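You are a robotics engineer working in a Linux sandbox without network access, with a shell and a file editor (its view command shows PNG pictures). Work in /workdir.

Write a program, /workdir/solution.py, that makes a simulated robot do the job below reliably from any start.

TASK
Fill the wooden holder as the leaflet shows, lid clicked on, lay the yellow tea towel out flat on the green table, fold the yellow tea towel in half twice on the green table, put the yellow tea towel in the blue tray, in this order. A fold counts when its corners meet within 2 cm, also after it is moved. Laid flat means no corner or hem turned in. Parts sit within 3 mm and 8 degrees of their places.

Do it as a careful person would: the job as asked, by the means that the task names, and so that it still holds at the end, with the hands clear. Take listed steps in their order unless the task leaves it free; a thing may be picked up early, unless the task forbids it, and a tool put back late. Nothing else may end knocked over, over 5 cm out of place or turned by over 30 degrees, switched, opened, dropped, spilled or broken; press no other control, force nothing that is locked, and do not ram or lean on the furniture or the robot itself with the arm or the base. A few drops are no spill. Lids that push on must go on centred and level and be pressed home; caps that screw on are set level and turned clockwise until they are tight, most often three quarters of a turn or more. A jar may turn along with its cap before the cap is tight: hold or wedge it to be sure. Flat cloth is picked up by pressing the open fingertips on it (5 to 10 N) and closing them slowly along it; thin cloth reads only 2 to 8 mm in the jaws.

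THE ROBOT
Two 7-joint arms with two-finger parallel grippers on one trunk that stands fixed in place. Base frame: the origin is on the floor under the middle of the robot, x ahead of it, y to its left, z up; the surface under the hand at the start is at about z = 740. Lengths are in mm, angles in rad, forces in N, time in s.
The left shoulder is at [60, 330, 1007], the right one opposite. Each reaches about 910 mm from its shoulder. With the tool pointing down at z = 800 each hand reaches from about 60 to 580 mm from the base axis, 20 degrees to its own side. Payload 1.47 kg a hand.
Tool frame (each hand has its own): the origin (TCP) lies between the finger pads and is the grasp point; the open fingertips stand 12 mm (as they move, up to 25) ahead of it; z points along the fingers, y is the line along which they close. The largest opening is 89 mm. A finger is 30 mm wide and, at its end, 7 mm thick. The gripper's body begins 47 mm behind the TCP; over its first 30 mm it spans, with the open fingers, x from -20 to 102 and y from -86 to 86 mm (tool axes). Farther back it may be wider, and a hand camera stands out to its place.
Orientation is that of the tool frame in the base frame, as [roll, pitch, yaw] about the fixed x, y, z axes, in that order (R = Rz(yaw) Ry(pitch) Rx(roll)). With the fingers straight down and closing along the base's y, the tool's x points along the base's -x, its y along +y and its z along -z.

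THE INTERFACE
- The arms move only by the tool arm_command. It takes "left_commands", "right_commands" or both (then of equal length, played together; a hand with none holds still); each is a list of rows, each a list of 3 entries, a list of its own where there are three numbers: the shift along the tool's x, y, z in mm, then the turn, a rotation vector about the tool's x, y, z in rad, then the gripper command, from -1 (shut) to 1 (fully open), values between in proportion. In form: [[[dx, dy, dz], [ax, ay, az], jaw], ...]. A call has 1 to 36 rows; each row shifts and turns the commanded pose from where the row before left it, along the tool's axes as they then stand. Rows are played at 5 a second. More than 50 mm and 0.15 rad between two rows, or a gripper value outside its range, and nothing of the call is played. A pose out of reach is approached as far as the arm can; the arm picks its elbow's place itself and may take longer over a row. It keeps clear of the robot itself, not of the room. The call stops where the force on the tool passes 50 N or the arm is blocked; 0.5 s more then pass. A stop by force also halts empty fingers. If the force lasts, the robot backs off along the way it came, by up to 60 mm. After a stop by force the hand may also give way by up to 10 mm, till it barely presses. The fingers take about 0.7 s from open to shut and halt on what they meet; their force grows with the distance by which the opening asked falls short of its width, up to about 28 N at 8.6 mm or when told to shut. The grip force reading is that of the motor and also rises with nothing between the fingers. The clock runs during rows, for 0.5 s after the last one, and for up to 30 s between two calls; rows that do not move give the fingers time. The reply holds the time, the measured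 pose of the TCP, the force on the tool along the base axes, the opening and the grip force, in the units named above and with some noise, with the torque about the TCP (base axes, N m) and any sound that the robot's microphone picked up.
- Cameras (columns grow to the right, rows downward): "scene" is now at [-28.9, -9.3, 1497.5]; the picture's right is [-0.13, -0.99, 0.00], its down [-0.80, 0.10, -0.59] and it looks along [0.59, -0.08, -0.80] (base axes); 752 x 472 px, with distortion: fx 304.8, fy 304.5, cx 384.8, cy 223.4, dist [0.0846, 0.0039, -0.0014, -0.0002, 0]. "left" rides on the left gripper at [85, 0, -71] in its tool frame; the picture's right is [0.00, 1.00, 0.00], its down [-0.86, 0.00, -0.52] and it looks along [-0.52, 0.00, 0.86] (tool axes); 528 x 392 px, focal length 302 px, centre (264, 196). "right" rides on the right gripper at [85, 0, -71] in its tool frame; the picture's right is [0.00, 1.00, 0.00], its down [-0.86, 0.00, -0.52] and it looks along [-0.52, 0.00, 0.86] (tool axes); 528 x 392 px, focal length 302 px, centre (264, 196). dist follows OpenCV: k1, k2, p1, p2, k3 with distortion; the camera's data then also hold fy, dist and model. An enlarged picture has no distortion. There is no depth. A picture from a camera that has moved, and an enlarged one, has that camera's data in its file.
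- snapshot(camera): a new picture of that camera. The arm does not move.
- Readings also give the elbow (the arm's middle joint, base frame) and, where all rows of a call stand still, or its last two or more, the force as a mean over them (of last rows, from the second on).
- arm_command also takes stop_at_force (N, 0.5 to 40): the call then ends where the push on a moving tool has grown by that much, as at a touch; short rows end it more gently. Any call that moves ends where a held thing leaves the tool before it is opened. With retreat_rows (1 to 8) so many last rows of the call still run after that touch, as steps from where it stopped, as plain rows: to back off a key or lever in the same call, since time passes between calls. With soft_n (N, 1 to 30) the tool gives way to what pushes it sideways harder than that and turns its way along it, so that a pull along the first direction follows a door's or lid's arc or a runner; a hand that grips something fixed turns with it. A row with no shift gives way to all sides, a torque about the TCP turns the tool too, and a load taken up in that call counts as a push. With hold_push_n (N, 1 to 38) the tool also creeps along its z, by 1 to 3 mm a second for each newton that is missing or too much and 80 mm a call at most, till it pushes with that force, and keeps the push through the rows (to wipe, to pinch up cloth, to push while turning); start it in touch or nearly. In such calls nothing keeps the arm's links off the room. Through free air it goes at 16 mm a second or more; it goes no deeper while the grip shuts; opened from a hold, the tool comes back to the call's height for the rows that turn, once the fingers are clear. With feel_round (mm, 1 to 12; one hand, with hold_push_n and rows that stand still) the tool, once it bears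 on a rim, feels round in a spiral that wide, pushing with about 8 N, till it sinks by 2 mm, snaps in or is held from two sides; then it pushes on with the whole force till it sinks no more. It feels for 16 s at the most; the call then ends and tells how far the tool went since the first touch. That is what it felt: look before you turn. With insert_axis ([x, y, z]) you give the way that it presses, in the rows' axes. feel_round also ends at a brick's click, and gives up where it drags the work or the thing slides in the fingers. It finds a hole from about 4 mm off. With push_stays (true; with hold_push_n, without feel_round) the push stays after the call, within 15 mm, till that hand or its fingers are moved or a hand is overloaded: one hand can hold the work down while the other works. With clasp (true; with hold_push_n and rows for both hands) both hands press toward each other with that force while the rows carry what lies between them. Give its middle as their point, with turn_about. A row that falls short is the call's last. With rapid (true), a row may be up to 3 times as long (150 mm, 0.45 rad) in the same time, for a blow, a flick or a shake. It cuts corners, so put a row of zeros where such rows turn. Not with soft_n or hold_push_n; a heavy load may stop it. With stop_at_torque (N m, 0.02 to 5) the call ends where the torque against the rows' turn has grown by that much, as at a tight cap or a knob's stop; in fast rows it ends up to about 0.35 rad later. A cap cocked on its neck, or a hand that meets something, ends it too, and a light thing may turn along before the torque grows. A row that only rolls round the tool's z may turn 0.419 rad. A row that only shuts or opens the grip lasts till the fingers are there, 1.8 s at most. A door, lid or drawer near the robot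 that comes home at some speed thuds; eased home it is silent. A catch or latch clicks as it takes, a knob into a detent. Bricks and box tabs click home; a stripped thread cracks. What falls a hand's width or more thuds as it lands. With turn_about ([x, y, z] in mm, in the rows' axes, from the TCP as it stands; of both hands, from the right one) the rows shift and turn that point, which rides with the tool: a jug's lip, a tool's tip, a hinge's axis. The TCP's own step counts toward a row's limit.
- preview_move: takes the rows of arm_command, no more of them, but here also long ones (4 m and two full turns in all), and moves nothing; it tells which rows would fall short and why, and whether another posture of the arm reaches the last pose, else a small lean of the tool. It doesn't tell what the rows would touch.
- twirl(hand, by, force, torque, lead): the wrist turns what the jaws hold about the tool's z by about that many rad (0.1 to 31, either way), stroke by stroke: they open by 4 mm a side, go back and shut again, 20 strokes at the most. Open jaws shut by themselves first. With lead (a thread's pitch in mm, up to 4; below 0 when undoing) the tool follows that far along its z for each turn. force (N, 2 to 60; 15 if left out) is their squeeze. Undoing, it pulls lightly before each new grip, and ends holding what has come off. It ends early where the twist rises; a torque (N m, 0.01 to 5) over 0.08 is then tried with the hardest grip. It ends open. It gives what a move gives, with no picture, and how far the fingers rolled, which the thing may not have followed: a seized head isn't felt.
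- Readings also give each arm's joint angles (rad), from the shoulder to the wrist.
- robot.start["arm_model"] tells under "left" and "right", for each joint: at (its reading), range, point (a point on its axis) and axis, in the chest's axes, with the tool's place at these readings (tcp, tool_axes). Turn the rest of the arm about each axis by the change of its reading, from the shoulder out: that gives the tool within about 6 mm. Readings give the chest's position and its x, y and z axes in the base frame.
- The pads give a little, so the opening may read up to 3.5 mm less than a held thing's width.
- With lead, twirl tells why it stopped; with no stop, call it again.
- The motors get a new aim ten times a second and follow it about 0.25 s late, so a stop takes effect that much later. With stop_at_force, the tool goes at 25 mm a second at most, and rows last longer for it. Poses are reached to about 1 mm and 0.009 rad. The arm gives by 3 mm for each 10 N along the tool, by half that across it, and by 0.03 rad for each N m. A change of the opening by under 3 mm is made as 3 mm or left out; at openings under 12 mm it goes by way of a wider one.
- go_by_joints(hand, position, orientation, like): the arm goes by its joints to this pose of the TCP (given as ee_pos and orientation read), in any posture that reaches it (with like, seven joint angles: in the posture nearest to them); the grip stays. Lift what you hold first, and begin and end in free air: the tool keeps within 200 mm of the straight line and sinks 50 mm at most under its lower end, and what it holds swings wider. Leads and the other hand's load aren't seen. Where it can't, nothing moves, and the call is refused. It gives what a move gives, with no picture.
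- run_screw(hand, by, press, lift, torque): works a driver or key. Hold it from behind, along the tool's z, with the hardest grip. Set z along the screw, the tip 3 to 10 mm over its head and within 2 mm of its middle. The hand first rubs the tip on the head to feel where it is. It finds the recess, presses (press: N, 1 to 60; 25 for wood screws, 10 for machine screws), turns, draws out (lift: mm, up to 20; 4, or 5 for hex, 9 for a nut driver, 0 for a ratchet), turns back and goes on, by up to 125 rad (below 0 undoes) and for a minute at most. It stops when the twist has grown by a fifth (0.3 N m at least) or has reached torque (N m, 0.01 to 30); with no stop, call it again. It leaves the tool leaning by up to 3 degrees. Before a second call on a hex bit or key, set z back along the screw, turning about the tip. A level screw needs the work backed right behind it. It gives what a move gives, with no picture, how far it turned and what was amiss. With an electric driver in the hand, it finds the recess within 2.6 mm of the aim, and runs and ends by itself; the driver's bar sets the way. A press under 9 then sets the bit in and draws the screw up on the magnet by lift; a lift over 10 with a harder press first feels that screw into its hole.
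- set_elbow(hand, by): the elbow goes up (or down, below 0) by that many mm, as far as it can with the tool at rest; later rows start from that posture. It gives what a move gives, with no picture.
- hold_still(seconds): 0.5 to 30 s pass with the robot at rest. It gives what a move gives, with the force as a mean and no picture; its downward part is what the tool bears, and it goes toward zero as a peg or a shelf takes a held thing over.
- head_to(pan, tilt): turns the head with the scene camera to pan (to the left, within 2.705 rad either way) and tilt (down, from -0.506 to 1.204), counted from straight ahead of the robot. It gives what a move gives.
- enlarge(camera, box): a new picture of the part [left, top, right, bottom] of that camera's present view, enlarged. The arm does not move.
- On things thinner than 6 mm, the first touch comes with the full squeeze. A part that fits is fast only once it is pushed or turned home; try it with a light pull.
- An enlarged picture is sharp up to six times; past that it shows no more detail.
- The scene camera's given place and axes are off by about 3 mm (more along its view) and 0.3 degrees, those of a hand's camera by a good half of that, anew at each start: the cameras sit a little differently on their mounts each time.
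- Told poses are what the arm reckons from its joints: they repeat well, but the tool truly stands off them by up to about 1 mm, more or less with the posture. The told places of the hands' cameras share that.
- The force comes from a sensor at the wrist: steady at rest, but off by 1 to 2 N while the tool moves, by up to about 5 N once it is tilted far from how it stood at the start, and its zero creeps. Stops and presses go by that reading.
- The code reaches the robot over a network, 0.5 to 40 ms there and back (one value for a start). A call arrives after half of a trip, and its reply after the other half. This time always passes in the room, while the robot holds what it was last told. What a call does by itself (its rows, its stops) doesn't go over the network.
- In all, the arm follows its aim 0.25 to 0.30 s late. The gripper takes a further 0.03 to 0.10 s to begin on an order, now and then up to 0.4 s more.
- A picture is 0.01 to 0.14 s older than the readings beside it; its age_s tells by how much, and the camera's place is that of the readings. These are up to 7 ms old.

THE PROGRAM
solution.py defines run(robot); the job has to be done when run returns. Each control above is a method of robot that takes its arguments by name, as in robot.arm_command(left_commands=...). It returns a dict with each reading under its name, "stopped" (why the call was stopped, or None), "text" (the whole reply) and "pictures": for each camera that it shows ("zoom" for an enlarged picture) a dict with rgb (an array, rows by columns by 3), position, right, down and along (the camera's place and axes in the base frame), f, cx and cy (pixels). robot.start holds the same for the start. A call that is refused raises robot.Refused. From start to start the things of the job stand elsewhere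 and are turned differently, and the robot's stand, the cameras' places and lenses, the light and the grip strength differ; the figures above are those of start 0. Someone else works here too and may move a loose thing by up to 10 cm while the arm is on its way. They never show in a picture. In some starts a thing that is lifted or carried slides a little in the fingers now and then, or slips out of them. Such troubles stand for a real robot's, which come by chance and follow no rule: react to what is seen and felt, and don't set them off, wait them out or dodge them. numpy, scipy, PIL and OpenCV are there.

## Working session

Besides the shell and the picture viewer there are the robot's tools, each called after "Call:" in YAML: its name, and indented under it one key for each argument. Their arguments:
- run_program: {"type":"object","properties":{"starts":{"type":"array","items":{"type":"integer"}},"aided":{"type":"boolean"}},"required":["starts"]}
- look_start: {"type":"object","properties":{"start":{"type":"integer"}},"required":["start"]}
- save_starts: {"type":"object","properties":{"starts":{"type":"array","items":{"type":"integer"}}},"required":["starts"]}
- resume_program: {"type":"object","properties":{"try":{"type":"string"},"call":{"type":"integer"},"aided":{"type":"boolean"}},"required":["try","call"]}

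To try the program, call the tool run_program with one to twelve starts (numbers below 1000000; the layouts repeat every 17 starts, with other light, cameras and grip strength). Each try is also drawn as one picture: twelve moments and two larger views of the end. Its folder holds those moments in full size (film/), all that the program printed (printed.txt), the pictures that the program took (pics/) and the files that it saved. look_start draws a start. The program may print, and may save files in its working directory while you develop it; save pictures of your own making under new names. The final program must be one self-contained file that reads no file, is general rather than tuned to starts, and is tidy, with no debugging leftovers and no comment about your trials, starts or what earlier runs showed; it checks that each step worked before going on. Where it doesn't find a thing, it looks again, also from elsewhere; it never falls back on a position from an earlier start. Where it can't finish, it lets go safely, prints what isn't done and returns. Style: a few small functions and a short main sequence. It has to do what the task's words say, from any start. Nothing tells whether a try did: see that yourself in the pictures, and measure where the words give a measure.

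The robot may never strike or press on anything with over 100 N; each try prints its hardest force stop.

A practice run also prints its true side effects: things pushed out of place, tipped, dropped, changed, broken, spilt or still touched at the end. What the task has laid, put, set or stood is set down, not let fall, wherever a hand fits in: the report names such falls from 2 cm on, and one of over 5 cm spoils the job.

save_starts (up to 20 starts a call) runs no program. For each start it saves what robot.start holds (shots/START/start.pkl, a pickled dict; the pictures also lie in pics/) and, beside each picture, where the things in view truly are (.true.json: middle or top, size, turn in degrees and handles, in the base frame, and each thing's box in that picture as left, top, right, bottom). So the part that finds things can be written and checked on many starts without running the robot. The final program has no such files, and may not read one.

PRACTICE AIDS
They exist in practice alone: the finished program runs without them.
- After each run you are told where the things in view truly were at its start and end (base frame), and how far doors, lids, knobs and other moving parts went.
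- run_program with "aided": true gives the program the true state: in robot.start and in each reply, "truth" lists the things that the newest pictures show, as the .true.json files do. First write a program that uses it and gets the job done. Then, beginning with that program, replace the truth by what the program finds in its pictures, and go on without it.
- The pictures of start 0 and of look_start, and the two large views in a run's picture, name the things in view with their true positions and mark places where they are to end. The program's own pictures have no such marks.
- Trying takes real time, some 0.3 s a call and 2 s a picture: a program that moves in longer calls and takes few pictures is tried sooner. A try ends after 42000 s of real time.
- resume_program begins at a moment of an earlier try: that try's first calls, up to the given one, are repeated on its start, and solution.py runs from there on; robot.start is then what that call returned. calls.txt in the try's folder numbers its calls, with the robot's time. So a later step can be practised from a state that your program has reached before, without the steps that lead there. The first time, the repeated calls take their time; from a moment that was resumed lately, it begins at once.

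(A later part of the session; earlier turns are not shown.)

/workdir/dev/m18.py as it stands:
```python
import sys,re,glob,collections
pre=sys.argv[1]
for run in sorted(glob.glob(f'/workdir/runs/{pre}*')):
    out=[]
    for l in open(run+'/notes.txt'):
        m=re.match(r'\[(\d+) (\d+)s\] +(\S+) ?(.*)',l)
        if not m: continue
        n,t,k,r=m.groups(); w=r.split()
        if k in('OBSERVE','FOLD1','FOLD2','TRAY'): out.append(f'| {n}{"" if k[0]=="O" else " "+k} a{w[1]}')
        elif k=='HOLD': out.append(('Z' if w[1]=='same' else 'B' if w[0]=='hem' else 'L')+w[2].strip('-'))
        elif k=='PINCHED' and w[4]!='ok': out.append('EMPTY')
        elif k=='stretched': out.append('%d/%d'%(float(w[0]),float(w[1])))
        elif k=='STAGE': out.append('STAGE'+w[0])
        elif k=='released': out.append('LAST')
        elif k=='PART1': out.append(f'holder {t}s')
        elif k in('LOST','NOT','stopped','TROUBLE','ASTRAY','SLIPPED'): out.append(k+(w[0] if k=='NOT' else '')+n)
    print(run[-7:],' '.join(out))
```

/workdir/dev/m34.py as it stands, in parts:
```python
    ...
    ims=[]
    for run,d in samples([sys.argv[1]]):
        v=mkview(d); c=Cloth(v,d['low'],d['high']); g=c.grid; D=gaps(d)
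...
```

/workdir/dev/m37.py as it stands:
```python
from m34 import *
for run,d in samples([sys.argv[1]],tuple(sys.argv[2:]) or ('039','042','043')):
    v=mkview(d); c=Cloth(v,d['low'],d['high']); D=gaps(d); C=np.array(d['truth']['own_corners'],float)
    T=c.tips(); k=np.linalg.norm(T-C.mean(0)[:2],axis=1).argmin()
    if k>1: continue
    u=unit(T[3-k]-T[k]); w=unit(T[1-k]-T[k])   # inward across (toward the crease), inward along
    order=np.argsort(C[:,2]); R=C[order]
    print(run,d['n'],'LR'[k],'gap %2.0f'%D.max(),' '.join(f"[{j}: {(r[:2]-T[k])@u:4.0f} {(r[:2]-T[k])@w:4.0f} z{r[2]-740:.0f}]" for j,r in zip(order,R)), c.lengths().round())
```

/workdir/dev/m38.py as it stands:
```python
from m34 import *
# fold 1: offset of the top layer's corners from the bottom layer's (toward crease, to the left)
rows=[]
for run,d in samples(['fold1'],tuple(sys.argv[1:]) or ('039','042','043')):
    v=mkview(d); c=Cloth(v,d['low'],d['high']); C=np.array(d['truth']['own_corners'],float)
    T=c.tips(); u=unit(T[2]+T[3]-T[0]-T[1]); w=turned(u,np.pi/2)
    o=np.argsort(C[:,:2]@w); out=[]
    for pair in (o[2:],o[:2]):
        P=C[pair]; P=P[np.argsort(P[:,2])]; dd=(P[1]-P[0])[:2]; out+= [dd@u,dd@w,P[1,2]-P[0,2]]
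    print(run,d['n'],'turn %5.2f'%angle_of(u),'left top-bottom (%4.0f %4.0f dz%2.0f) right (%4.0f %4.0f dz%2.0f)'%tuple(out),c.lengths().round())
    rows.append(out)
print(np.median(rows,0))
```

Call:
run_program:
  starts: [119,120,121,122,123,124,125,126,127,128,129,130]
  aided: true

```text
start 119: the program ran to its end; ended at 1665 s after 797 calls; force stops 0; side effects: none; picture: runs/050_start119/film.png
truly, at the start (base frame, mm): wooden holder middle [677.0, 350.0, 769.0], turned 92.0 degrees; large pastry ring middle [560.0, 301.0, 748.0], turned 103.0 degrees; medium pastry ring middle [438.0, 254.0, 748.0], turned -90.0 degrees; small pastry ring middle [553.0, 500.0, 748.0], turned -46.0 degrees; tiny pastry ring middle [488.0, 334.0, 748.0], turned 146.0 degrees; round cake stamp middle [470.0, 419.0, 765.0], turned -35.0 degrees; square cake stamp middle [625.0, 127.0, 765.0], turned 79.0 degrees; triangular cake stamp middle [478.0, 477.0, 765.0], turned 80.0 degrees; oblong cake stamp middle [435.0, 347.0, 765.0], turned 64.0 degrees; dye pot middle [578.0, 381.0, 755.0], turned -71.0 degrees; dye pot lid middle [553.0, 166.0, 746.0], turned 74.0 degrees; yellow tea towel middle [661.0, -109.0, 762.0], its own corners [[556.0, -128.0, 741.0], [653.0, -205.0, 741.0], [801.0, -85.0, 741.0], [674.0, 2.0, 766.0]], 20% lying open; green table top [715.0, -50.0, 740.0], turned -90.0 degrees; tray top [600.0, -458.0, 744.0], turned -82.0 degrees
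truly, at the end (base frame, mm): wooden holder middle [677.0, 351.0, 769.0], turned 92.0 degrees; large pastry ring middle [680.0, 274.0, 766.0], turned 101.0 degrees; medium pastry ring middle [679.0, 273.0, 776.0], turned -84.0 degrees; small pastry ring middle [679.0, 273.0, 786.0], turned -70.0 degrees; tiny pastry ring middle [680.0, 273.0, 796.0], turned 141.0 degrees; round cake stamp middle [703.0, 334.0, 775.0], turned -46.0 degrees; square cake stamp middle [654.0, 333.0, 775.0], turned 92.0 degrees; triangular cake stamp middle [699.0, 385.0, 775.0], turned 91.0 degrees; oblong cake stamp middle [652.0, 384.0, 775.0], turned 91.0 degrees; dye pot middle [676.0, 438.0, 765.0], turned -76.0 degrees; dye pot lid middle [676.0, 438.0, 781.0], turned 93.0 degrees; yellow tea towel middle [494.0, -139.0, 745.0], its own corners [[426.0, -26.0, 741.0], [432.0, -27.0, 746.0], [417.0, -28.0, 744.0], [422.0, -31.0, 742.0]], 25% lying open; green table top [715.0, -50.0, 740.0], turned -90.0 degrees; tray top [600.0, -458.0, 744.0], turned -82.0 degrees; blue tray middle [600.0, -458.0, 752.0], turned -82.0 degrees
Stopped, as the towel does not lie flat. Not done: lay the towel out flat, fold it once, fold it again, put it in the tray

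start 120: the program ran to its end; ended at 1675 s after 797 calls; force stops 0; side effects: none; picture: runs/050_start120/film.png
truly, at the start (base frame, mm): wooden holder middle [656.0, 262.0, 769.0], turned -85.0 degrees; large pastry ring middle [509.0, 341.0, 748.0], turned -175.0 degrees; medium pastry ring middle [394.0, 537.0, 748.0], turned 17.0 degrees; small pastry ring middle [486.0, 130.0, 748.0], turned 95.0 degrees; tiny pastry ring middle [547.0, 470.0, 748.0], turned 55.0 degrees; round cake stamp middle [461.0, 425.0, 765.0], turned 66.0 degrees; square cake stamp middle [559.0, 185.0, 765.0], turned 27.0 degrees; triangular cake stamp middle [427.0, 334.0, 765.0], turned -67.0 degrees; oblong cake stamp middle [418.0, 231.0, 765.0], turned 119.0 degrees; dye pot middle [356.0, 446.0, 755.0], turned 173.0 degrees; dye pot lid middle [505.0, 551.0, 746.0], turned 38.0 degrees; yellow tea towel middle [574.0, -36.0, 758.0], its own corners [[475.0, -41.0, 741.0], [525.0, -146.0, 755.0], [757.0, 0.0, 741.0], [674.0, 132.0, 743.0]], 32% lying open; tray top [617.0, -296.0, 744.0], turned -106.0 degrees
truly, at the end (base frame, mm): wooden holder middle [655.0, 262.0, 769.0], turned -85.0 degrees; large pastry ring middle [648.0, 340.0, 766.0], turned -166.0 degrees; medium pastry ring middle [648.0, 340.0, 776.0], turned -13.0 degrees; small pastry ring middle [648.0, 340.0, 786.0], turned 122.0 degrees; tiny pastry ring middle [648.0, 340.0, 796.0], turned 38.0 degrees; round cake stamp middle [629.0, 278.0, 775.0], turned 59.0 degrees; square cake stamp middle [679.0, 282.0, 775.0], turned 5.0 degrees; triangular cake stamp middle [636.0, 226.0, 775.0], turned -85.0 degrees; oblong cake stamp middle [684.0, 230.0, 775.0], turned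 95.0 degrees; dye pot middle [663.0, 176.0, 765.0], turned 156.0 degrees; dye pot lid middle [663.0, 176.0, 781.0], turned 16.0 degrees; yellow tea towel middle [560.0, 1.0, 760.0], its own corners [[625.0, 42.0, 741.0], [601.0, -68.0, 741.0], [425.0, -48.0, 748.0], [503.0, 22.0, 741.0]], 20% lying open; green table top [665.0, 0.0, 740.0], turned -90.0 degrees; tray top [511.0, -295.0, 744.0], turned -88.0 degrees; blue tray middle [511.0, -295.0, 752.0], turned -88.0 degrees
Stopped, as the towel does not lie flat. Not done: lay the towel out flat, fold it once, fold it again, put it in the tray

start 121: the program ran to its end; ended at 933 s after 793 calls; force stops 0; side effects: none; picture: runs/050_start121/film.png
truly, at the start (base frame, mm): wooden holder middle [687.0, 314.0, 769.0], turned -99.0 degrees; large pastry ring middle [475.0, 295.0, 748.0], turned 10.0 degrees; medium pastry ring middle [542.0, 523.0, 748.0], turned 18.0 degrees; small pastry ring middle [546.0, 115.0, 748.0], turned -160.0 degrees; tiny pastry ring middle [547.0, 214.0, 748.0], turned 79.0 degrees; round cake stamp middle [638.0, 472.0, 765.0], turned 109.0 degrees; square cake stamp middle [575.0, 409.0, 765.0], turned -58.0 degrees; triangular cake stamp middle [462.0, 562.0, 765.0], turned -26.0 degrees; oblong cake stamp middle [518.0, 374.0, 765.0], turned -89.0 degrees; dye pot middle [405.0, 73.0, 755.0], turned 179.0 degrees; dye pot lid middle [450.0, 388.0, 746.0], turned -165.0 degrees; yellow tea towel middle [530.0, -25.0, 760.0], its own corners [[450.0, -92.0, 741.0], [601.0, -119.0, 745.0], [663.0, 38.0, 741.0], [505.0, 100.0, 741.0]], 25% lying open; green table top [715.0, 0.0, 740.0], turned -90.0 degrees; tray top [595.0, -363.0, 744.0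], turned -114.0 degrees; blue tray middle [595.0, -363.0, 752.0], turned -114.0 degrees
truly, at the end (base frame, mm): 
Stopped, as the lid is not in the holder. Not done: fill the holder, lay the towel out flat, fold it once, fold it again, put it in the tray

start 122: the program ran to its end; ended at 1694 s after 779 calls; force stops 0; side effects: none; picture: runs/050_start122/film.png
truly, at the start (base frame, mm): wooden holder middle [616.0, 383.0, 769.0], turned -88.0 degrees; large pastry ring middle [535.0, 178.0, 748.0], turned 67.0 degrees; medium pastry ring middle [455.0, 448.0, 748.0], turned 98.0 degrees; small pastry ring middle [446.0, 347.0, 748.0], turned -110.0 degrees; tiny pastry ring middle [418.0, 45.0, 748.0], turned -39.0 degrees; round cake stamp middle [367.0, 176.0, 765.0], turned 137.0 degrees; square cake stamp middle [359.0, 238.0, 765.0], turned -94.0 degrees; triangular cake stamp middle [361.0, 501.0, 765.0], turned 8.0 degrees; oblong cake stamp middle [356.0, 353.0, 765.0], turned 80.0 degrees; dye pot middle [342.0, 431.0, 755.0], turned -58.0 degrees; dye pot lid middle [288.0, 270.0, 746.0], turned -104.0 degrees; yellow tea towel middle [490.0, -31.0, 759.0], its own corners [[401.0, -83.0, 741.0], [493.0, -152.0, 749.0], [631.0, 34.0, 741.0], [475.0, 99.0, 741.0]], 27% lying open; green table top [615.0, -50.0, 740.0], turned -90.0 degrees; tray top [488.0, -502.0, 744.0], turned -84.0 degrees
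truly, at the end (base frame, mm): wooden holder middle [616.0, 383.0, 769.0], turned -87.0 degrees; large pastry ring middle [612.0, 461.0, 766.0], turned 98.0 degrees; medium pastry ring middle [612.0, 461.0, 776.0], turned 94.0 degrees; small pastry ring middle [613.0, 462.0, 786.0], turned -99.0 degrees; tiny pastry ring middle [613.0, 462.0, 796.0], turned 15.0 degrees; round cake stamp middle [591.0, 399.0, 775.0], turned 166.0 degrees; square cake stamp middle [641.0, 402.0, 775.0], turned -88.0 degrees; triangular cake stamp middle [588.0, 352.0, 775.0], turned 32.0 degrees; oblong cake stamp middle [643.0, 350.0, 775.0], turned 93.0 degrees; dye pot middle [619.0, 296.0, 765.0], turned -76.0 degrees; dye pot lid middle [619.0, 296.0, 781.0], turned -87.0 degrees; yellow tea towel middle [601.0, -78.0, 746.0], its own corners [[503.0, -16.0, 741.0], [683.0, 181.0, 741.0], [384.0, -151.0, 751.0], [630.0, -260.0, 741.0]], 56% lying open; green table top [615.0, -50.0, 740.0], turned -90.0 degrees; tray top [488.0, -502.0, 744.0], turned -84.0 degrees; blue tray middle [488.0, -502.0, 752.0], turned -84.0 degrees
Stopped, as the towel does not lie flat. Not done: lay the towel out flat, fold it once, fold it again, put it in the tray

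start 123: the program ran to its end; ended at 1714 s after 767 calls; force stops 0; side effects: none; picture: runs/050_start123/film.png
truly, at the start (base frame, mm): wooden holder middle [765.0, 327.0, 769.0], turned -93.0 degrees; large pastry ring middle [594.0, 322.0, 748.0], turned -74.0 degrees; medium pastry ring middle [524.0, 179.0, 748.0], turned -94.0 degrees; small pastry ring middle [561.0, 510.0, 748.0], turned 23.0 degrees; tiny pastry ring middle [485.0, 248.0, 748.0], turned 26.0 degrees; round cake stamp middle [583.0, 433.0, 765.0], turned 172.0 degrees; square cake stamp middle [667.0, 309.0, 765.0], turned -38.0 degrees; triangular cake stamp middle [490.0, 520.0, 765.0], turned 100.0 degrees; oblong cake stamp middle [728.0, 510.0, 765.0], turned -168.0 degrees; dye pot middle [591.0, 163.0, 755.0], turned 86.0 degrees; dye pot lid middle [473.0, 441.0, 746.0], turned 11.0 degrees; yellow tea towel middle [622.0, -20.0, 759.0], its own corners [[523.0, -49.0, 741.0], [606.0, -118.0, 741.0], [767.0, 27.0, 741.0], [594.0, 87.0, 741.0]], 26% lying open; green table top [765.0, 0.0, 740.0], turned -90.0 degrees; tray top [620.0, -292.0, 744.0], turned -108.0 degrees
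truly, at the end (base frame, mm): wooden holder middle [764.0, 327.0, 769.0], turned -92.0 degrees; large pastry ring middle [767.0, 406.0, 766.0], turned -68.0 degrees; medium pastry ring middle [768.0, 405.0, 776.0], turned -70.0 degrees; small pastry ring middle [767.0, 405.0, 786.0], turned 9.0 degrees; tiny pastry ring middle [767.0, 405.0, 796.0], turned 41.0 degrees; round cake stamp middle [741.0, 347.0, 775.0], turned 158.0 degrees; square cake stamp middle [790.0, 344.0, 775.0], turned -2.0 degrees; triangular cake stamp middle [734.0, 298.0, 775.0], turned 28.0 degrees; oblong cake stamp middle [788.0, 292.0, 775.0], turned 88.0 degrees; dye pot middle [761.0, 240.0, 765.0], turned 101.0 degrees; dye pot lid middle [761.0, 240.0, 781.0], turned -7.0 degrees; yellow tea towel middle [696.0, -22.0, 743.0], its own corners [[474.0, -34.0, 747.0], [498.0, 142.0, 741.0], [930.0, 90.0, 750.0], [905.0, -127.0, 743.0]], 79% lying open; green table top [765.0, 0.0, 740.0], turned -90.0 degrees; tray top [599.0, -328.0, 744.0], turned -101.0 degrees
Stopped, as the towel does not lie flat. Not done: lay the towel out flat, fold it once, fold it again, put it in the tray

start 124: the program ran to its end; ended at 1685 s after 759 calls; force stops 0; side effects: none; picture: runs/050_start124/film.png
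truly, at the start (base frame, mm): wooden holder middle [706.0, 273.0, 769.0], turned 99.0 degrees; large pastry ring middle [527.0, 387.0, 748.0], turned 176.0 degrees; medium pastry ring middle [651.0, 471.0, 748.0], turned 173.0 degrees; small pastry ring middle [582.0, 307.0, 748.0], turned -101.0 degrees; tiny pastry ring middle [450.0, 218.0, 748.0], turned 157.0 degrees; round cake stamp middle [514.0, 96.0, 765.0], turned -100.0 degrees; square cake stamp middle [575.0, 144.0, 765.0], turned 46.0 degrees; triangular cake stamp middle [581.0, 561.0, 765.0], turned 177.0 degrees; oblong cake stamp middle [516.0, 255.0, 765.0], turned -97.0 degrees; dye pot middle [493.0, 537.0, 755.0], turned 156.0 degrees; dye pot lid middle [469.0, 466.0, 746.0], turned -72.0 degrees; yellow tea towel middle [628.0, -57.0, 761.0], its own corners [[529.0, -99.0, 741.0], [639.0, -159.0, 757.0], [762.0, 2.0, 741.0], [639.0, 66.0, 741.0]], 24% lying open; green table top [765.0, 0.0, 740.0], turned -90.0 degrees; tray top [744.0, -426.0, 744.0], turned -87.0 degrees
truly, at the end (base frame, mm): wooden holder middle [706.0, 273.0, 769.0], turned 99.0 degrees; large pastry ring middle [719.0, 195.0, 766.0], turned 158.0 degrees; medium pastry ring middle [718.0, 195.0, 776.0], turned 149.0 degrees; small pastry ring middle [718.0, 195.0, 786.0], turned -111.0 degrees; tiny pastry ring middle [718.0, 195.0, 796.0], turned 161.0 degrees; round cake stamp middle [734.0, 259.0, 775.0], turned -64.0 degrees; square cake stamp middle [685.0, 251.0, 775.0], turned 99.0 degrees; triangular cake stamp middle [723.0, 311.0, 775.0], turned 99.0 degrees; oblong cake stamp middle [676.0, 301.0, 775.0], turned -81.0 degrees; dye pot middle [691.0, 358.0, 765.0], turned 141.0 degrees; dye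 pot lid middle [691.0, 358.0, 781.0], turned -82.0 degrees; yellow tea towel middle [589.0, -150.0, 744.0], its own corners [[390.0, -298.0, 729.0], [574.0, -253.0, 742.0], [747.0, 25.0, 748.0], [504.0, 91.0, 741.0]], 76% lying open; green table top [765.0, 0.0, 740.0], turned -90.0 degrees; tray top [744.0, -426.0, 744.0], turned -87.0 degrees
Stopped, as the towel does not lie flat. Not done: lay the towel out flat, fold it once, fold it again, put it in the tray

start 125: the program ran to its end; ended at 1739 s after 838 calls; force stops 0; side effects: none; picture: runs/050_start125/film.png
truly, at the start (base frame, mm): wooden holder middle [591.0, 251.0, 769.0], turned 79.0 degrees; large pastry ring middle [430.0, 303.0, 748.0], turned -78.0 degrees; medium pastry ring middle [523.0, 474.0, 748.0], turned -172.0 degrees; small pastry ring middle [358.0, 222.0, 748.0], turned -178.0 degrees; tiny pastry ring middle [347.0, 100.0, 748.0], turned 161.0 degrees; round cake stamp middle [417.0, 371.0, 765.0], turned -101.0 degrees; square cake stamp middle [365.0, 152.0, 765.0], turned -107.0 degrees; triangular cake stamp middle [339.0, 298.0, 765.0], turned -110.0 degrees; oblong cake stamp middle [417.0, 153.0, 765.0], turned -70.0 degrees; dye pot middle [321.0, 425.0, 755.0], turned -70.0 degrees; dye pot lid middle [290.0, 217.0, 746.0], turned 85.0 degrees; yellow tea towel middle [443.0, -94.0, 760.0], its own corners [[332.0, -105.0, 741.0], [401.0, -201.0, 741.0], [599.0, -102.0, 741.0], [473.0, 30.0, 741.0]], 29% lying open; green table top [615.0, -50.0, 740.0], turned -90.0 degrees; tray top [600.0, -350.0, 744.0], turned -115.0 degrees; blue tray middle [600.0, -350.0, 752.0], turned -115.0 degrees
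truly, at the end (base frame, mm): wooden holder middle [590.0, 251.0, 769.0], turned 79.0 degrees; large pastry ring middle [575.0, 175.0, 766.0], turned -62.0 degrees; medium pastry ring middle [576.0, 174.0, 776.0], turned 153.0 degrees; small pastry ring middle [575.0, 175.0, 786.0], turned -176.0 degrees; tiny pastry ring middle [576.0, 175.0, 796.0], turned -137.0 degrees; round cake stamp middle [611.0, 230.0, 775.0], turned -118.0 degrees; square cake stamp middle [562.0, 238.0, 775.0], turned -101.0 degrees; triangular cake stamp middle [625.0, 275.0, 775.0], turned -161.0 degrees; oblong cake stamp middle [572.0, 290.0, 775.0], turned -102.0 degrees; dye pot middle [607.0, 337.0, 765.0], turned -101.0 degrees; dye pot lid middle [607.0, 337.0, 781.0], turned 100.0 degrees; yellow tea towel middle [501.0, -87.0, 745.0], its own corners [[377.0, -242.0, 753.0], [410.0, 69.0, 743.0], [430.0, 91.0, 741.0], [387.0, -214.0, 754.0]], 49% lying open; green table top [615.0, -50.0, 740.0], turned -90.0 degrees; tray top [575.0, -385.0, 744.0], turned -110.0 degrees; blue tray middle [575.0, -385.0, 752.0], turned -110.0 degrees
Stopped, as the towel does not lie flat. Not done: lay the towel out flat, fold it once, fold it again, put it in the tray

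start 126: the program ran to its end; ended at 1736 s after 812 calls; force stops 0; side effects: none; picture: runs/050_start126/film.png
truly, at the start (base frame, mm): wooden holder middle [655.0, 288.0, 769.0], turned -87.0 degrees; large pastry ring middle [518.0, 339.0, 748.0], turned -12.0 degrees; medium pastry ring middle [620.0, 485.0, 748.0], turned -125.0 degrees; small pastry ring middle [537.0, 260.0, 748.0], turned 1.0 degrees; tiny pastry ring middle [466.0, 82.0, 748.0], turned -48.0 degrees; round cake stamp middle [461.0, 535.0, 765.0], turned 40.0 degrees; square cake stamp middle [398.0, 301.0, 765.0], turned 178.0 degrees; triangular cake stamp middle [429.0, 451.0, 765.0], turned 13.0 degrees; oblong cake stamp middle [399.0, 365.0, 765.0], turned 41.0 degrees; dye pot middle [366.0, 153.0, 755.0], turned 34.0 degrees; dye pot lid middle [506.0, 171.0, 746.0], turned -120.0 degrees; yellow tea towel middle [587.0, -55.0, 759.0], its own corners [[485.0, -65.0, 741.0], [556.0, -154.0, 770.0], [728.0, -47.0, 741.0], [652.0, 78.0, 741.0]], 26% lying open; green table top [665.0, 0.0, 740.0], turned -90.0 degrees; tray top [534.0, -362.0, 744.0], turned -99.0 degrees; blue tray middle [534.0, -362.0, 752.0], turned -99.0 degrees
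truly, at the end (base frame, mm): wooden holder middle [655.0, 288.0, 769.0], turned -87.0 degrees; large pastry ring middle [650.0, 367.0, 766.0], turned -10.0 degrees; medium pastry ring middle [650.0, 366.0, 776.0], turned -137.0 degrees; small pastry ring middle [651.0, 367.0, 786.0], turned 14.0 degrees; tiny pastry ring middle [650.0, 366.0, 796.0], turned -11.0 degrees; round cake stamp middle [630.0, 305.0, 775.0], turned 16.0 degrees; square cake stamp middle [678.0, 308.0, 775.0], turned -176.0 degrees; triangular cake stamp middle [628.0, 257.0, 775.0], turned 33.0 degrees; oblong cake stamp middle [682.0, 257.0, 775.0], turned 94.0 degrees; dye pot middle [660.0, 202.0, 765.0], turned 68.0 degrees; dye pot lid middle [660.0, 202.0, 781.0], turned -97.0 degrees; yellow tea towel middle [562.0, -26.0, 745.0], its own corners [[440.0, 112.0, 741.0], [607.0, 70.0, 747.0], [589.0, -151.0, 742.0], [431.0, -176.0, 743.0]], 58% lying open; green table top [665.0, 0.0, 740.0], turned -90.0 degrees; tray top [534.0, -362.0, 744.0], turned -99.0 degrees; blue tray middle [534.0, -362.0, 752.0], turned -99.0 degrees
Stopped, as the towel does not lie flat. Not done: lay the towel out flat, fold it once, fold it again, put it in the tray

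start 127: the program ran to its end; ended at 1011 s after 528 calls; force stops 0; side effects: none; picture: runs/050_start127/film.png
truly, at the start (base frame, mm): wooden holder middle [565.0, 370.0, 769.0], turned -90.0 degrees; large pastry ring middle [379.0, 270.0, 748.0], turned 50.0 degrees; medium pastry ring middle [356.0, 401.0, 748.0], turned -91.0 degrees; small pastry ring middle [365.0, 555.0, 748.0], turned -169.0 degrees; tiny pastry ring middle [476.0, 176.0, 748.0], turned 175.0 degrees; round cake stamp middle [469.0, 481.0, 765.0], turned 125.0 degrees; square cake stamp middle [653.0, 382.0, 765.0], turned 33.0 degrees; triangular cake stamp middle [412.0, 473.0, 765.0], turned 47.0 degrees; oblong cake stamp middle [474.0, 260.0, 765.0], turned 93.0 degrees; dye pot middle [347.0, 135.0, 755.0], turned 138.0 degrees; dye pot lid middle [292.0, 378.0, 746.0], turned -77.0 degrees; yellow tea towel middle [497.0, 26.0, 760.0], its own corners [[402.0, -21.0, 741.0], [492.0, -75.0, 741.0], [636.0, 60.0, 741.0], [470.0, 130.0, 741.0]], 26% lying open; green table top [615.0, 0.0, 740.0], turned -90.0 degrees; tray top [496.0, -304.0, 744.0], turned -82.0 degrees; blue tray middle [496.0, -304.0, 752.0], turned -82.0 degrees
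truly, at the end (base frame, mm): wooden holder middle [565.0, 370.0, 769.0], turned -90.0 degrees; large pastry ring middle [565.0, 449.0, 766.0], turned 70.0 degrees; medium pastry ring middle [566.0, 447.0, 776.0], turned -90.0 degrees; small pastry ring middle [565.0, 448.0, 786.0], turned 168.0 degrees; tiny pastry ring middle [565.0, 448.0, 796.0], turned -133.0 degrees; round cake stamp middle [540.0, 388.0, 775.0], turned 104.0 degrees; square cake stamp middle [590.0, 388.0, 775.0], turned 0.0 degrees; triangular cake stamp middle [535.0, 340.0, 775.0], turned 30.0 degrees; oblong cake stamp middle [590.0, 336.0, 775.0], turned 90.0 degrees; dye pot middle [565.0, 283.0, 765.0], turned 172.0 degrees; dye pot lid middle [565.0, 283.0, 781.0], turned -90.0 degrees; yellow tea towel middle [504.0, -341.0, 752.0], its own corners [[412.0, -261.0, 753.0], [418.0, -243.0, 745.0], [405.0, -264.0, 745.0], [407.0, -264.0, 752.0]], 23% lying open; green table top [615.0, 0.0, 740.0], turned -90.0 degrees; tray top [505.0, -343.0, 744.0], turned -85.0 degrees; blue tray middle [505.0, -343.0, 752.0], turned -85.0 degrees
The holder is filled, and the towel lies folded in the tray.

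start 128: the program ran to its end; ended at 1753 s after 855 calls; force stops 0; side effects: none; picture: runs/050_start128/film.png
truly, at the start (base frame, mm): wooden holder middle [761.0, 284.0, 769.0], turned -91.0 degrees; large pastry ring middle [627.0, 208.0, 748.0], turned -57.0 degrees; medium pastry ring middle [519.0, 405.0, 748.0], turned 91.0 degrees; small pastry ring middle [566.0, 86.0, 748.0], turned 103.0 degrees; tiny pastry ring middle [548.0, 252.0, 748.0], turned 161.0 degrees; round cake stamp middle [507.0, 479.0, 765.0], turned -123.0 degrees; square cake stamp middle [448.0, 356.0, 765.0], turned 57.0 degrees; triangular cake stamp middle [667.0, 336.0, 765.0], turned -136.0 degrees; oblong cake stamp middle [586.0, 393.0, 765.0], turned 99.0 degrees; dye pot middle [662.0, 474.0, 755.0], turned -25.0 degrees; dye pot lid middle [487.0, 265.0, 746.0], turned -109.0 degrees; yellow tea towel middle [717.0, -80.0, 760.0], its own corners [[635.0, -123.0, 741.0], [722.0, -200.0, 752.0], [864.0, -25.0, 741.0], [720.0, 72.0, 741.0]], 28% lying open; green table top [765.0, -50.0, 740.0], turned -90.0 degrees; tray top [605.0, -466.0, 744.0], turned -91.0 degrees
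truly, at the end (base frame, mm): wooden holder middle [761.0, 284.0, 769.0], turned -91.0 degrees; large pastry ring middle [763.0, 361.0, 766.0], turned -42.0 degrees; medium pastry ring middle [762.0, 362.0, 776.0], turned 84.0 degrees; small pastry ring middle [762.0, 362.0, 786.0], turned 129.0 degrees; tiny pastry ring middle [762.0, 362.0, 796.0], turned -177.0 degrees; round cake stamp middle [735.0, 303.0, 775.0], turned -146.0 degrees; square cake stamp middle [786.0, 302.0, 775.0], turned 89.0 degrees; triangular cake stamp middle [739.0, 251.0, 775.0], turned -91.0 degrees; oblong cake stamp middle [786.0, 249.0, 775.0], turned 89.0 degrees; dye pot middle [759.0, 198.0, 765.0], turned -38.0 degrees; dye pot lid middle [759.0, 198.0, 781.0], turned -103.0 degrees; yellow tea towel middle [731.0, -133.0, 748.0], its own corners [[834.0, 113.0, 755.0], [727.0, -141.0, 743.0], [701.0, -150.0, 741.0], [506.0, -183.0, 742.0]], 50% lying open; green table top [765.0, -50.0, 740.0], turned -90.0 degrees; tray top [605.0, -466.0, 744.0], turned -91.0 degrees; blue tray middle [605.0, -466.0, 752.0], turned -91.0 degrees
Stopped, as the towel does not lie flat. Not done: lay the towel out flat, fold it once, fold it again, put it in the tray

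start 129: the program ran to its end; ended at 1717 s after 813 calls; force stops 0; side effects: none; picture: runs/050_start129/film.png
truly, at the start (base frame, mm): wooden holder middle [767.0, 304.0, 769.0], turned -89.0 degrees; large pastry ring middle [685.0, 87.0, 748.0], turned -65.0 degrees; medium pastry ring middle [553.0, 75.0, 748.0], turned 56.0 degrees; small pastry ring middle [632.0, 283.0, 748.0], turned -10.0 degrees; tiny pastry ring middle [460.0, 15.0, 748.0], turned -58.0 degrees; round cake stamp middle [613.0, 360.0, 765.0], turned -69.0 degrees; square cake stamp middle [530.0, 313.0, 765.0], turned 70.0 degrees; triangular cake stamp middle [457.0, 381.0, 765.0], turned 121.0 degrees; oblong cake stamp middle [526.0, 242.0, 765.0], turned -163.0 degrees; dye pot middle [459.0, 300.0, 755.0], turned -99.0 degrees; dye pot lid middle [606.0, 428.0, 746.0], turned 74.0 degrees; yellow tea towel middle [652.0, -125.0, 760.0], its own corners [[578.0, -207.0, 741.0], [672.0, -239.0, 741.0], [771.0, -30.0, 741.0], [622.0, 39.0, 741.0]], 30% lying open; green table top [765.0, -100.0, 740.0], turned -90.0 degrees; tray top [668.0, -534.0, 744.0], turned -95.0 degrees
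truly, at the end (base frame, mm): wooden holder middle [767.0, 304.0, 769.0], turned -89.0 degrees; large pastry ring middle [765.0, 381.0, 766.0], turned -5.0 degrees; medium pastry ring middle [764.0, 381.0, 776.0], turned 86.0 degrees; small pastry ring middle [765.0, 381.0, 786.0], turned -1.0 degrees; tiny pastry ring middle [764.0, 382.0, 796.0], turned -16.0 degrees; round cake stamp middle [740.0, 321.0, 775.0], turned -71.0 degrees; square cake stamp middle [791.0, 322.0, 775.0], turned 91.0 degrees; triangular cake stamp middle [738.0, 264.0, 775.0], turned 151.0 degrees; oblong cake stamp middle [792.0, 270.0, 775.0], turned -89.0 degrees; dye pot middle [768.0, 217.0, 765.0], turned -95.0 degrees; dye pot lid middle [768.0, 217.0, 781.0], turned 64.0 degrees; yellow tea towel middle [539.0, -217.0, 744.0], its own corners [[466.0, -110.0, 753.0], [482.0, -103.0, 741.0], [460.0, -109.0, 743.0], [462.0, -116.0, 751.0]], 26% lying open; green table top [765.0, -100.0, 740.0], turned -90.0 degrees; tray top [668.0, -534.0, 744.0], turned -95.0 degrees
Stopped, as the towel does not lie flat. Not done: lay the towel out flat, fold it once, fold it again, put it in the tray

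start 130: the program ran to its end; ended at 1680 s after 763 calls; force stops 0; side effects: none; picture: runs/050_start130/film.png
truly, at the start (base frame, mm): wooden holder middle [720.0, 318.0, 769.0], turned -78.0 degrees; large pastry ring middle [523.0, 335.0, 748.0], turned -78.0 degrees; medium pastry ring middle [511.0, 421.0, 748.0], turned -74.0 degrees; small pastry ring middle [603.0, 367.0, 748.0], turned 146.0 degrees; tiny pastry ring middle [589.0, 32.0, 748.0], turned 135.0 degrees; round cake stamp middle [654.0, 122.0, 765.0], turned -144.0 degrees; square cake stamp middle [604.0, 137.0, 765.0], turned -117.0 degrees; triangular cake stamp middle [597.0, 278.0, 765.0], turned -71.0 degrees; oblong cake stamp middle [520.0, 85.0, 765.0], turned 120.0 degrees; dye pot middle [592.0, 456.0, 755.0], turned 144.0 degrees; dye pot lid middle [514.0, 254.0, 746.0], turned 62.0 degrees; yellow tea towel middle [620.0, -151.0, 759.0], its own corners [[512.0, -153.0, 741.0], [609.0, -230.0, 763.0], [768.0, -154.0, 742.0], [682.0, -29.0, 741.0]], 26% lying open; green table top [765.0, -100.0, 740.0], turned -90.0 degrees; tray top [702.0, -488.0, 744.0], turned -71.0 degrees
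truly, at the end (base frame, mm): wooden holder middle [720.0, 318.0, 769.0], turned -78.0 degrees; large pastry ring middle [703.0, 394.0, 766.0], turned -101.0 degrees; medium pastry ring middle [704.0, 394.0, 776.0], turned -80.0 degrees; small pastry ring middle [705.0, 394.0, 786.0], turned 150.0 degrees; tiny pastry ring middle [704.0, 394.0, 796.0], turned 170.0 degrees; round cake stamp middle [692.0, 331.0, 775.0], turned -112.0 degrees; square cake stamp middle [740.0, 341.0, 775.0], turned -78.0 degrees; triangular cake stamp middle [705.0, 280.0, 775.0], turned -78.0 degrees; oblong cake stamp middle [751.0, 290.0, 775.0], turned 102.0 degrees; dye pot middle [737.0, 233.0, 765.0], turned 143.0 degrees; dye pot lid middle [737.0, 233.0, 781.0], turned 84.0 degrees; yellow tea towel middle [677.0, 37.0, 744.0], its own corners [[714.0, 44.0, 743.0], [509.0, 156.0, 741.0], [530.0, -163.0, 742.0], [780.0, -158.0, 751.0]], 69% lying open; green table top [765.0, -100.0, 740.0], turned -90.0 degrees; tray top [719.0, -520.0, 744.0], turned -75.0 degrees
Stopped, as the towel does not lie flat. Not done: lay the towel out flat, fold it once, fold it again, put it in the tray
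```

```bash
cd /workdir/dev; python3 m18.py 050
```

```text
tart119 holder 258s | 205 a32 L 316/140 | 231 a63 Bl 226/310 | 251 a103 Zlr 224/440 | 270 a116 Zl 270/305 | 290 a124 Zlr 249/410 | 309 a145 | 323 a145 | 337 a145 STAGE1 | 361 FOLD1 a74 STAGE2 | 401 FOLD2 a38 | 403 a38 Blr 168/275 | 423 a66 Zl 246/230 | 443 a47 L EMPTY | 464 a47 L 268/415 | 489 a126 Blr 256/395 | 509 a132 Blr 255/415 LAST | 530 a110 | 544 a140 Blr 258/430 | 563 a136 Blr 261/415 LAST | 584 a110 | 598 a145 STAGE1 | 622 FOLD1 a75 | 624 a75 Blr 263/405 | 643 a135 Blr 250/420 LAST | 664 a110 | 678 a141 Blr 258/425 | 696 a136 Blr 261/420 LAST | 717 a110 | 731 a146 STAGE1 | 755 FOLD1 a75 STAGE2 | 795 FOLD2 a37 | 797 a37 TROUBLE797
tart120 holder 258s | 212 a45 L NOTDOWN215 | 219 a46 | 226 a49 L 257/230 | 249 a72 Bl NOTDOWN255 | 261 a72 L 422/195 | 285 a81 Br 240/380 | 305 a102 Zr NOTDOWN311 | 317 a102 Z 258/245 | 335 a93 Bl 223/310 | 353 a107 Bl EMPTY | 369 a104 L 348/230 | 392 a91 Bl 181/290 | 411 a77 Zlr 200/435 | 431 a121 Zl 264/270 | 449 a103 Zlr 222/415 | 469 a133 Blr 252/405 | 489 a131 Zl 263/285 | 507 a120 Zl 249/420 | 527 a141 | 541 a143 | 555 a142 STAGE1 | 577 FOLD1 a79 | 579 a79 Blr 255/430 | 599 a130 Blr 253/410 LAST | 620 a109 | 634 a145 Z EMPTY | 651 a140 | 665 a142 | 679 a143 | 693 a145 STAGE1 | 715 FOLD1 a73 STAGE2 | 755 FOLD2 a38 | 757 a38 Br 190/285 | 777 a43 Br LOST786 | 796 a30 TROUBLE796
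tart121 SLIPPED194 SLIPPED220 SLIPPED330 SLIPPED440 SLIPPED550 SLIPPED660 SLIPPED676 SLIPPED786 TROUBLE792
tart122 holder 259s | 202 a42 L 280/195 | 227 a66 Bl 162/220 | 247 a52 Z 152/310 | 267 a43 L 352/125 | 293 a51 L 374/215 | 318 a60 Bl 180/315 | 338 a88 Zl 206/465 | 357 a111 Zl 255/310 | 377 a115 Zl 260/425 | 395 a140 | 409 a144 STAGE1 | 433 FOLD1 a74 STAGE2 | 473 FOLD2 a38 | 475 a38 L 238/345 | 499 a107 Bl 262/270 | 519 a124 Zl 211/430 | 537 a126 Zl 259/265 | 557 a106 Zlr 219/420 | 575 a139 | 589 a137 Blr 260/440 | 609 a135 Blr 255/425 LAST | 630 a117 | 644 a145 STAGE1 | 668 FOLD1 a74 STAGE2 | 708 FOLD2 a36 | 710 a36 Blr 176/270 | 730 a42 L ASTRAY743 stopped743 ASTRAY744 ASTRAY745 stopped745 180/205 ASTRAY748 stopped748 | 754 a32 L 374/275 | 779 a87 TROUBLE779
tart123 holder 257s | 203 a37 L 321/180 | 227 a70 | 234 a72 Br 185/445 | 254 a89 B 258/280 | 274 a111 Bl 270/265 | 292 a110 Zlr 218/425 | 312 a136 Blr 259/420 | 332 a134 Bl 225/450 | 352 a135 Blr 259/430 LAST | 373 a109 | 387 a145 STAGE1 | 411 FOLD1 a73 STAGE2 | 451 FOLD2 a40 | 453 a40 L 219/175 | 478 a42 L 203/200 | 503 a44 L 219/215 | 528 a49 L 263/160 | 554 a43 L 343/175 | 577 a48 L EMPTY | 598 a53 L 287/210 | 623 a61 L 341/230 | 646 a100 Bl 248/310 | 664 a115 Zlr 236/460 | 684 a123 Zl 234/365 | 704 a100 L 380/270 | 728 a102 Bl 256/315 | 747 a113 Zlr 213/440 | 767 a114 TROUBLE767
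tart124 holder 264s | 217 a35 L 273/180 | 243 a64 Bl 217/255 | 263 a95 Zlr 223/455 | 283 a120 Zl 233/270 | 303 a110 Zlr 253/450 | 323 a142 Blr 258/425 | 343 a134 Blr 252/420 LAST | 364 a110 | 378 a145 STAGE1 | 402 FOLD1 a75 | 404 a75 Br 264/290 | 424 a73 L LOST437 ASTRAY439 | 447 a30 L | 460 a25 L | 473 a26 L | 487 a29 L | 501 a28 L 253/145 | 527 a51 L 332/210 | 552 a67 B 199/235 | 572 a69 Zl EMPTY | 588 a67 L 328/195 | 613 a65 B 187/290 | 633 a68 L 402/175 | 656 a67 L 371/240 | 679 a92 Br 256/270 | 699 a108 Br 260/275 | 719 a108 Bl 262/310 | 739 a117 Bl 257/290 | 759 a113 TROUBLE759
tart125 holder 305s | 256 a42 L 289/175 | 279 a63 | 286 a66 L 369/185 | 310 a102 Bl 261/300 | 329 a118 Zlr 221/465 | 349 a126 Zl 260/270 | 369 a131 Zlr 251/410 | 389 a139 STAGE1 | 413 FOLD1 a75 | 415 a75 Zl EMPTY | 431 a73 B 261/455 | 451 a135 Blr 261/415 LAST | 472 a116 | 486 a146 STAGE1 | 510 FOLD1 a75 STAGE2 | 550 FOLD2 a39 | 552 a39 Br 194/255 | 572 a40 L 233/150 | 598 a28 L EMPTY | 619 a28 L 245/275 | 644 a65 Bl 249/250 | 662 a104 B 248/310 | 682 a105 Zl 220/420 | 702 a124 Zl NOTDOWN708 | 714 a124 Bl 256/250 | 732 a102 Zl 226/420 | 752 a143 STAGE1 | 776 FOLD1 a77 | 778 a77 B EMPTY | 794 a73 L EMPTY | 815 a63 L 282/220 | 838 a74 TROUBLE838
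tart126 ASTRAY224 holder 281s | 231 a40 L EMPTY | 252 a46 L 342/220 | 275 a95 Bl 263/300 | 293 a120 Zl 236/450 | 313 a125 Zl 267/265 | 331 a117 Zlr 240/425 | 351 a138 Blr 259/435 | 371 a136 Blr 255/415 LAST | 392 a111 | 406 a147 STAGE1 | 430 FOLD1 a75 STAGE2 | 470 FOLD2 a40 | 472 a40 Br 172/310 | 492 a74 Br 211/415 | 512 a120 Blr 247/410 | 532 a131 Br 264/430 | 552 a136 Blr 264/420 LAST | 573 a111 | 587 a146 STAGE1 | 611 FOLD1 a76 | 613 a76 Br 263/465 | 633 a136 Blr 259/420 LAST | 654 a111 | 668 a147 STAGE1 | 692 FOLD1 a74 | 694 a74 Br 265/380 | 714 a72 L 250/255 | 740 a59 L 225/245 | 766 a46 L EMPTY | 787 a41 L 264/205 | 812 a88 TROUBLE812
tart127 SLIPPED17 holder 252s | 217 a38 L 277/185 | 243 a64 | 250 a65 Bl 182/310 | 270 a89 Zlr 218/415 | 290 a119 Zl EMPTY | 306 a112 Bl 206/440 | 326 a106 Bl 259/195 | 344 a93 Zl 174/465 | 364 a99 Zl 264/250 | 382 a127 Zlr 225/430 | 402 a128 Zl 261/260 | 420 a127 Zlr 251/415 | 440 a142 STAGE1 | 464 FOLD1 a74 STAGE2 | 504 FOLD2 a38 STAGE3 | 525 TRAY a37
tart128 holder 330s | 284 a43 L 275/245 | 309 a79 Bl 252/270 | 329 a92 Bl 183/315 | 349 a96 Zl 252/465 | 369 a128 Blr 225/410 | 389 a119 Blr 224/415 | 409 a120 Bl 237/410 | 428 a118 Blr 231/420 | 448 a122 Zl 231/275 | 468 a105 Zl 223/460 | 487 a141 | 501 a137 Blr 256/420 | 521 a135 Bl 238/425 | 541 a134 Blr 259/430 LAST | 562 a110 | 576 a145 STAGE1 | 600 FOLD1 a73 STAGE2 | 640 FOLD2 a39 | 642 a39 L 219/170 | 667 a47 Bl 165/175 | 687 a43 L 252/160 | 712 a52 B 209/195 | 732 a47 L 256/155 | 757 a38 L 218/200 | 782 a38 L EMPTY | 803 a39 L 186/270 | 829 a77 L 352/310 | 855 a76 TROUBLE855
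tart129 holder 259s | 204 a44 L EMPTY | 215 a46 L 443/280 | 240 a97 Bl 201/450 | 260 a132 Blr 263/425 LAST | 281 a109 | 295 a144 STAGE1 | 319 FOLD1 a73 STAGE2 | 359 FOLD2 a39 | 361 a39 L 185/165 | 386 a40 L EMPTY | 397 a39 L 258/145 | 423 a36 L LOST436 ASTRAY438 | 446 a34 L EMPTY | 467 a32 L | 481 a29 L | 494 a28 L | 508 a26 L 361/175 | 533 a78 Bl 260/270 | 553 a110 Bl 258/290 | 573 a108 Bl 255/285 | 593 a110 Zl 246/455 | 613 a119 B 262/310 | 633 a122 Bl 266/285 | 653 a125 Bl 244/270 | 673 a107 Zl 241/445 | 693 a133 Blr 259/420 | 712 a134 Blr 251/405 LAST | 733 a110 | 747 a145 STAGE1 | 771 FOLD1 a75 STAGE2 | 811 FOLD2 a39 | 813 a39 TROUBLE813
tart130 holder 266s | 214 a36 L 272/260 | 239 a80 Br 245/430 | 259 a113 Zl 236/290 | 279 a87 | 286 a87 Zlr 222/465 | 306 a119 Zl 232/350 | 326 a104 Zlr 249/415 | 346 a140 Blr 254/415 | 365 a121 Blr EMPTY | 381 a117 Zl 225/375 | 401 a132 Blr 253/420 | 421 a138 Blr 258/460 LAST | 442 a108 | 456 a143 STAGE1 | 480 FOLD1 a73 STAGE2 | 520 FOLD2 a38 | 522 a38 L 239/180 | 547 a46 L 267/250 | 572 a49 L EMPTY | 593 a43 L 266/155 | 619 a46 L 317/315 | 643 a91 Br 249/285 | 663 a108 Br 231/280 | 683 a99 Br 246/270 | 703 a93 Br 253/275 | 723 a100 Br 251/275 | 743 a93 Br 255/285 | 763 a102 TROUBLE763
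```

```bash
cd /workdir/dev; python3 m38.py 050; python3 m37.py fold2 050; grep -H -A1 -E "\] (FOLD1|FOLD2|TRAY)" ../runs/050_*/notes.txt | grep -E "folded\?|in tray" | sed 's/.*050_start//; s/.notes.txt//'
```

```text
050_start119 361 turn -0.22 left top-bottom (  -3   -2 dz 1) right (   2   -4 dz 1) [316. 224. 312. 224.]
050_start119 622 turn -0.21 left top-bottom ( -17   -2 dz 5) right (  -3   -6 dz 2) [317. 231. 313. 235.]
050_start119 755 turn -0.20 left top-bottom (   0    4 dz 5) right (  -2    6 dz 2) [322. 231. 316. 225.]
050_start120 577 turn -0.13 left top-bottom (  42   20 dz 5) right (  -1  -27 dz 2) [313. 227. 325. 262.]
050_start120 715 turn -0.17 left top-bottom (   1    5 dz 4) right (  -4    6 dz 3) [317. 226. 320. 228.]
050_start122 433 turn -0.21 left top-bottom (   0    4 dz 7) right (  -3    8 dz 2) [317. 229. 316. 222.]
050_start122 668 turn -0.19 left top-bottom (  -2   -1 dz 3) right (  -2    3 dz 1) [314. 230. 314. 227.]
050_start123 411 turn -0.20 left top-bottom (  -3    0 dz 3) right (   1    0 dz 3) [314. 226. 309. 225.]
050_start124 402 turn -0.17 left top-bottom (  17   13 dz 3) right (  -5   17 dz 1) [314. 231. 312. 229.]
050_start125 413 turn -0.21 left top-bottom (   8   13 dz 0) right (   5   26 dz13) [326. 229. 319. 219.]
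050_start125 510 turn -0.19 left top-bottom (  -1   -4 dz 2) right (  16   13 dz 0) [317. 232. 314. 228.]
050_start125 776 turn -0.20 left top-bottom ( -19  -23 dz 1) right (  -4   36 dz10) [338. 221. 316. 216.]
050_start126 430 turn -0.19 left top-bottom (   0    5 dz 1) right (  -1    9 dz 2) [321. 231. 315. 225.]
050_start126 611 turn -0.20 left top-bottom ( -14  -20 dz 3) right (  -5   19 dz 1) [335. 224. 314. 217.]
050_start126 692 turn -0.20 left top-bottom (  11    2 dz 8) right (  -3    5 dz 1) [314. 228. 310. 225.]
050_start127 464 turn -0.20 left top-bottom (  -2   -2 dz 1) right (  -2   -0 dz 2) [315. 226. 316. 230.]
050_start128 600 turn -0.20 left top-bottom (  -3   -3 dz 3) right (  -1   -1 dz 2) [317. 223. 311. 226.]
050_start129 319 turn -0.22 left top-bottom (  -2   -4 dz 2) right (   2   -1 dz 2) [316. 220. 312. 231.]
050_start129 771 turn -0.23 left top-bottom (  -1   -8 dz 4) right (   0    0 dz 2) [315. 223. 318. 229.]
050_start130 480 turn -0.21 left top-bottom (   1    3 dz 3) right (  -1    4 dz 1) [317. 227. 312. 221.]
[-1.17 -0.48  3.   -1.5   4.21  2.  ]
050_start119 401 L gap 28 [0:    3   -3 z1] [3:   22    4 z1] [1:   -4   -2 z2] [2:   -5   -1 z5] [225. 142. 222. 162.]
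050_start119 795 L gap 15 [0:    3   -5 z1] [3:   -0   -0 z2] [2:   -6   -3 z4] [1:    9   -4 z6] [226. 143. 221. 167.]
050_start120 755 L gap 28 [0:  -12   12 z1] [2:   10   -6 z1] [3:   -4    1 z4] [1:    8   -1 z6] [224. 155. 223. 161.]
050_start122 473 L gap 28 [0:   -3   -2 z1] [1:   16   -7 z1] [2:   24   -9 z1] [3:   17   -6 z6] [221. 154. 210. 176.]
050_start122 708 L gap 17 [1:   10   -5 z1] [2:   -5    0 z1] [3:   -6   -1 z3] [0:   -1   -3 z7] [228. 137. 227. 162.]
050_start123 451 L gap 26 [3:    7   10 z1] [1:    1   -1 z2] [0:    1   14 z3] [2:   13   -9 z5] [215. 157. 221. 164.]
050_start125 550 L gap 23 [1:   14   -4 z1] [2:   -2   -0 z2] [0:   -0   -2 z10] [3:   10   17 z10] [225. 158. 226. 165.]
050_start126 470 L gap 38 [0:   34  -15 z1] [2:    1   -3 z1] [3:   37  -13 z3] [1:   25  -12 z5] [218. 145. 220. 186.]
050_start127 504 L gap 20 [1:   11   -6 z1] [2:   -7   -2 z1] [3:   -7    0 z7] [0:   -2   -4 z9] [226. 158. 222. 163.]
050_start128 640 L gap 32 [0:   -7    5 z1] [3:   15   -1 z1] [1:   -1   -2 z2] [2:   19  -11 z7] [226. 141. 225. 173.]
050_start129 359 L gap 29 [0:   11    6 z1] [1:    1   -5 z1] [3:   29   -1 z1] [2:    3    9 z5] [228. 141. 218. 164.]
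050_start129 811 L gap 26 [1:   22   -9 z1] [2:   -0   -4 z3] [3:    2    3 z11] [0:    6   -3 z13] [230. 153. 222. 167.]
050_start130 520 L gap 17 [2:   16   -5 z1] [1:   13   -3 z2] [3:   19   -8 z4] [0:    2   -5 z5] [222. 155. 211. 167.]
119-[361 656s] folded? 1 True [0.57, 0.66, 0.7, 0.72] 0.0
119-[401 727s] folded? 2 True [0.71, 0.71, 0.24, 0.29] 134.38
119-[622 1275s] folded? 1 False [0.76, 0.88, 0.86, 0.49] 0.0
119-[755 1602s] folded? 1 True [0.78, 0.83, 0.87, 0.7] 0.0
119-[795 1665s] folded? 2 True [0.49, 0.69, 0.65, 0.32] 376.56
120-[577 1206s] folded? 1 False [0.39, 0.74, 0.78, 0.04] 57.81
120-[715 1505s] folded? 1 True [0.55, 0.42, 0.66, 0.19] 0.0
120-[755 1568s] folded? 2 True [0.25, 0.57, 0.61, 0.75] 0.0
122-[433 861s] folded? 1 True [0.66, 0.59, 0.75, 0.8] 0.0
122-[473 924s] folded? 2 False [0.21, 0.67, 0.37, 0.42] 75.0
122-[668 1451s] folded? 1 True [0.84, 0.79, 0.75, 0.84] 0.0
122-[708 1519s] folded? 2 False [0.36, 0.56, 0.46, 0.79] 0.0
123-[411 808s] folded? 1 True [0.71, 0.71, 0.77, 0.68] 0.0
123-[451 877s] folded? 2 True [0.14, 0.05, 0.46, 0.51] 334.38
124-[402 761s] folded? 1 True [0.07, 0.51, 0.9, 0.44] 320.31
125-[413 729s] folded? 1 True [0.13, 0.18, 0.68, 0.72] 31.25
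125-[510 959s] folded? 1 True [0.85, 0.84, 0.8, 0.87] 0.0
125-[550 1020s] folded? 2 True [0.29, 0.72, 0.82, 0.8] 0.0
125-[776 1611s] folded? 1 False [0.05, 0.32, 0.29, 0.69] 521.88
126-[430 818s] folded? 1 True [0.75, 0.74, 0.88, 0.69] 0.0
126-[470 882s] folded? 2 False [0.1, 0.6, 0.26, 0.73] 551.56
126-[611 1245s] folded? 1 False [0.06, 0.41, 0.28, 0.38] 254.69
126-[692 1435s] folded? 1 True [0.2, 0.43, 0.76, 0.4] 181.25
127-[464 914s] folded? 1 True [0.82, 0.71, 0.74, 0.84] 0.0
127-[504 977s] folded? 2 True [0.49, 0.75, 0.84, 0.53] 0.0
127-[525 1004s] in tray? -22.26 37073.44
128-[600 1146s] folded? 1 True [0.67, 0.73, 0.13, 0.68] 0.0
128-[640 1207s] folded? 2 False [0.16, 0.17, 0.5, 0.63] 420.31
129-[319 533s] folded? 1 True [0.7, 0.69, 0.52, 0.66] 0.0
129-[359 598s] folded? 2 True [0.26, 0.09, 0.26, 0.19] 2384.38
129-[771 1657s] folded? 1 True [0.81, 0.52, 0.74, 0.87] 0.0
129-[811 1717s] folded? 2 True [0.11, 0.47, 0.73, 0.78] 0.0
130-[480 991s] folded? 1 True [0.52, 0.68, 0.7, 0.79] 0.0
130-[520 1058s] folded? 2 True [0.33, 0.65, 0.43, 0.51] 160.94
```

```bash
cd /workdir/dev; sed -i "s/for run,d in samples(\[sys.argv\[1\]\]):/for run,d in samples([sys.argv[1]],tuple(sys.argv[4:]) or ('05','06')):/" m34.py; python3 m34.py fold1 5 1.0 050 >/dev/null; cp ../view/m.png ../view/a.png;  python3 m34.py fold2 5 1.3 050 > /dev/null
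```

```text
(no output)
```

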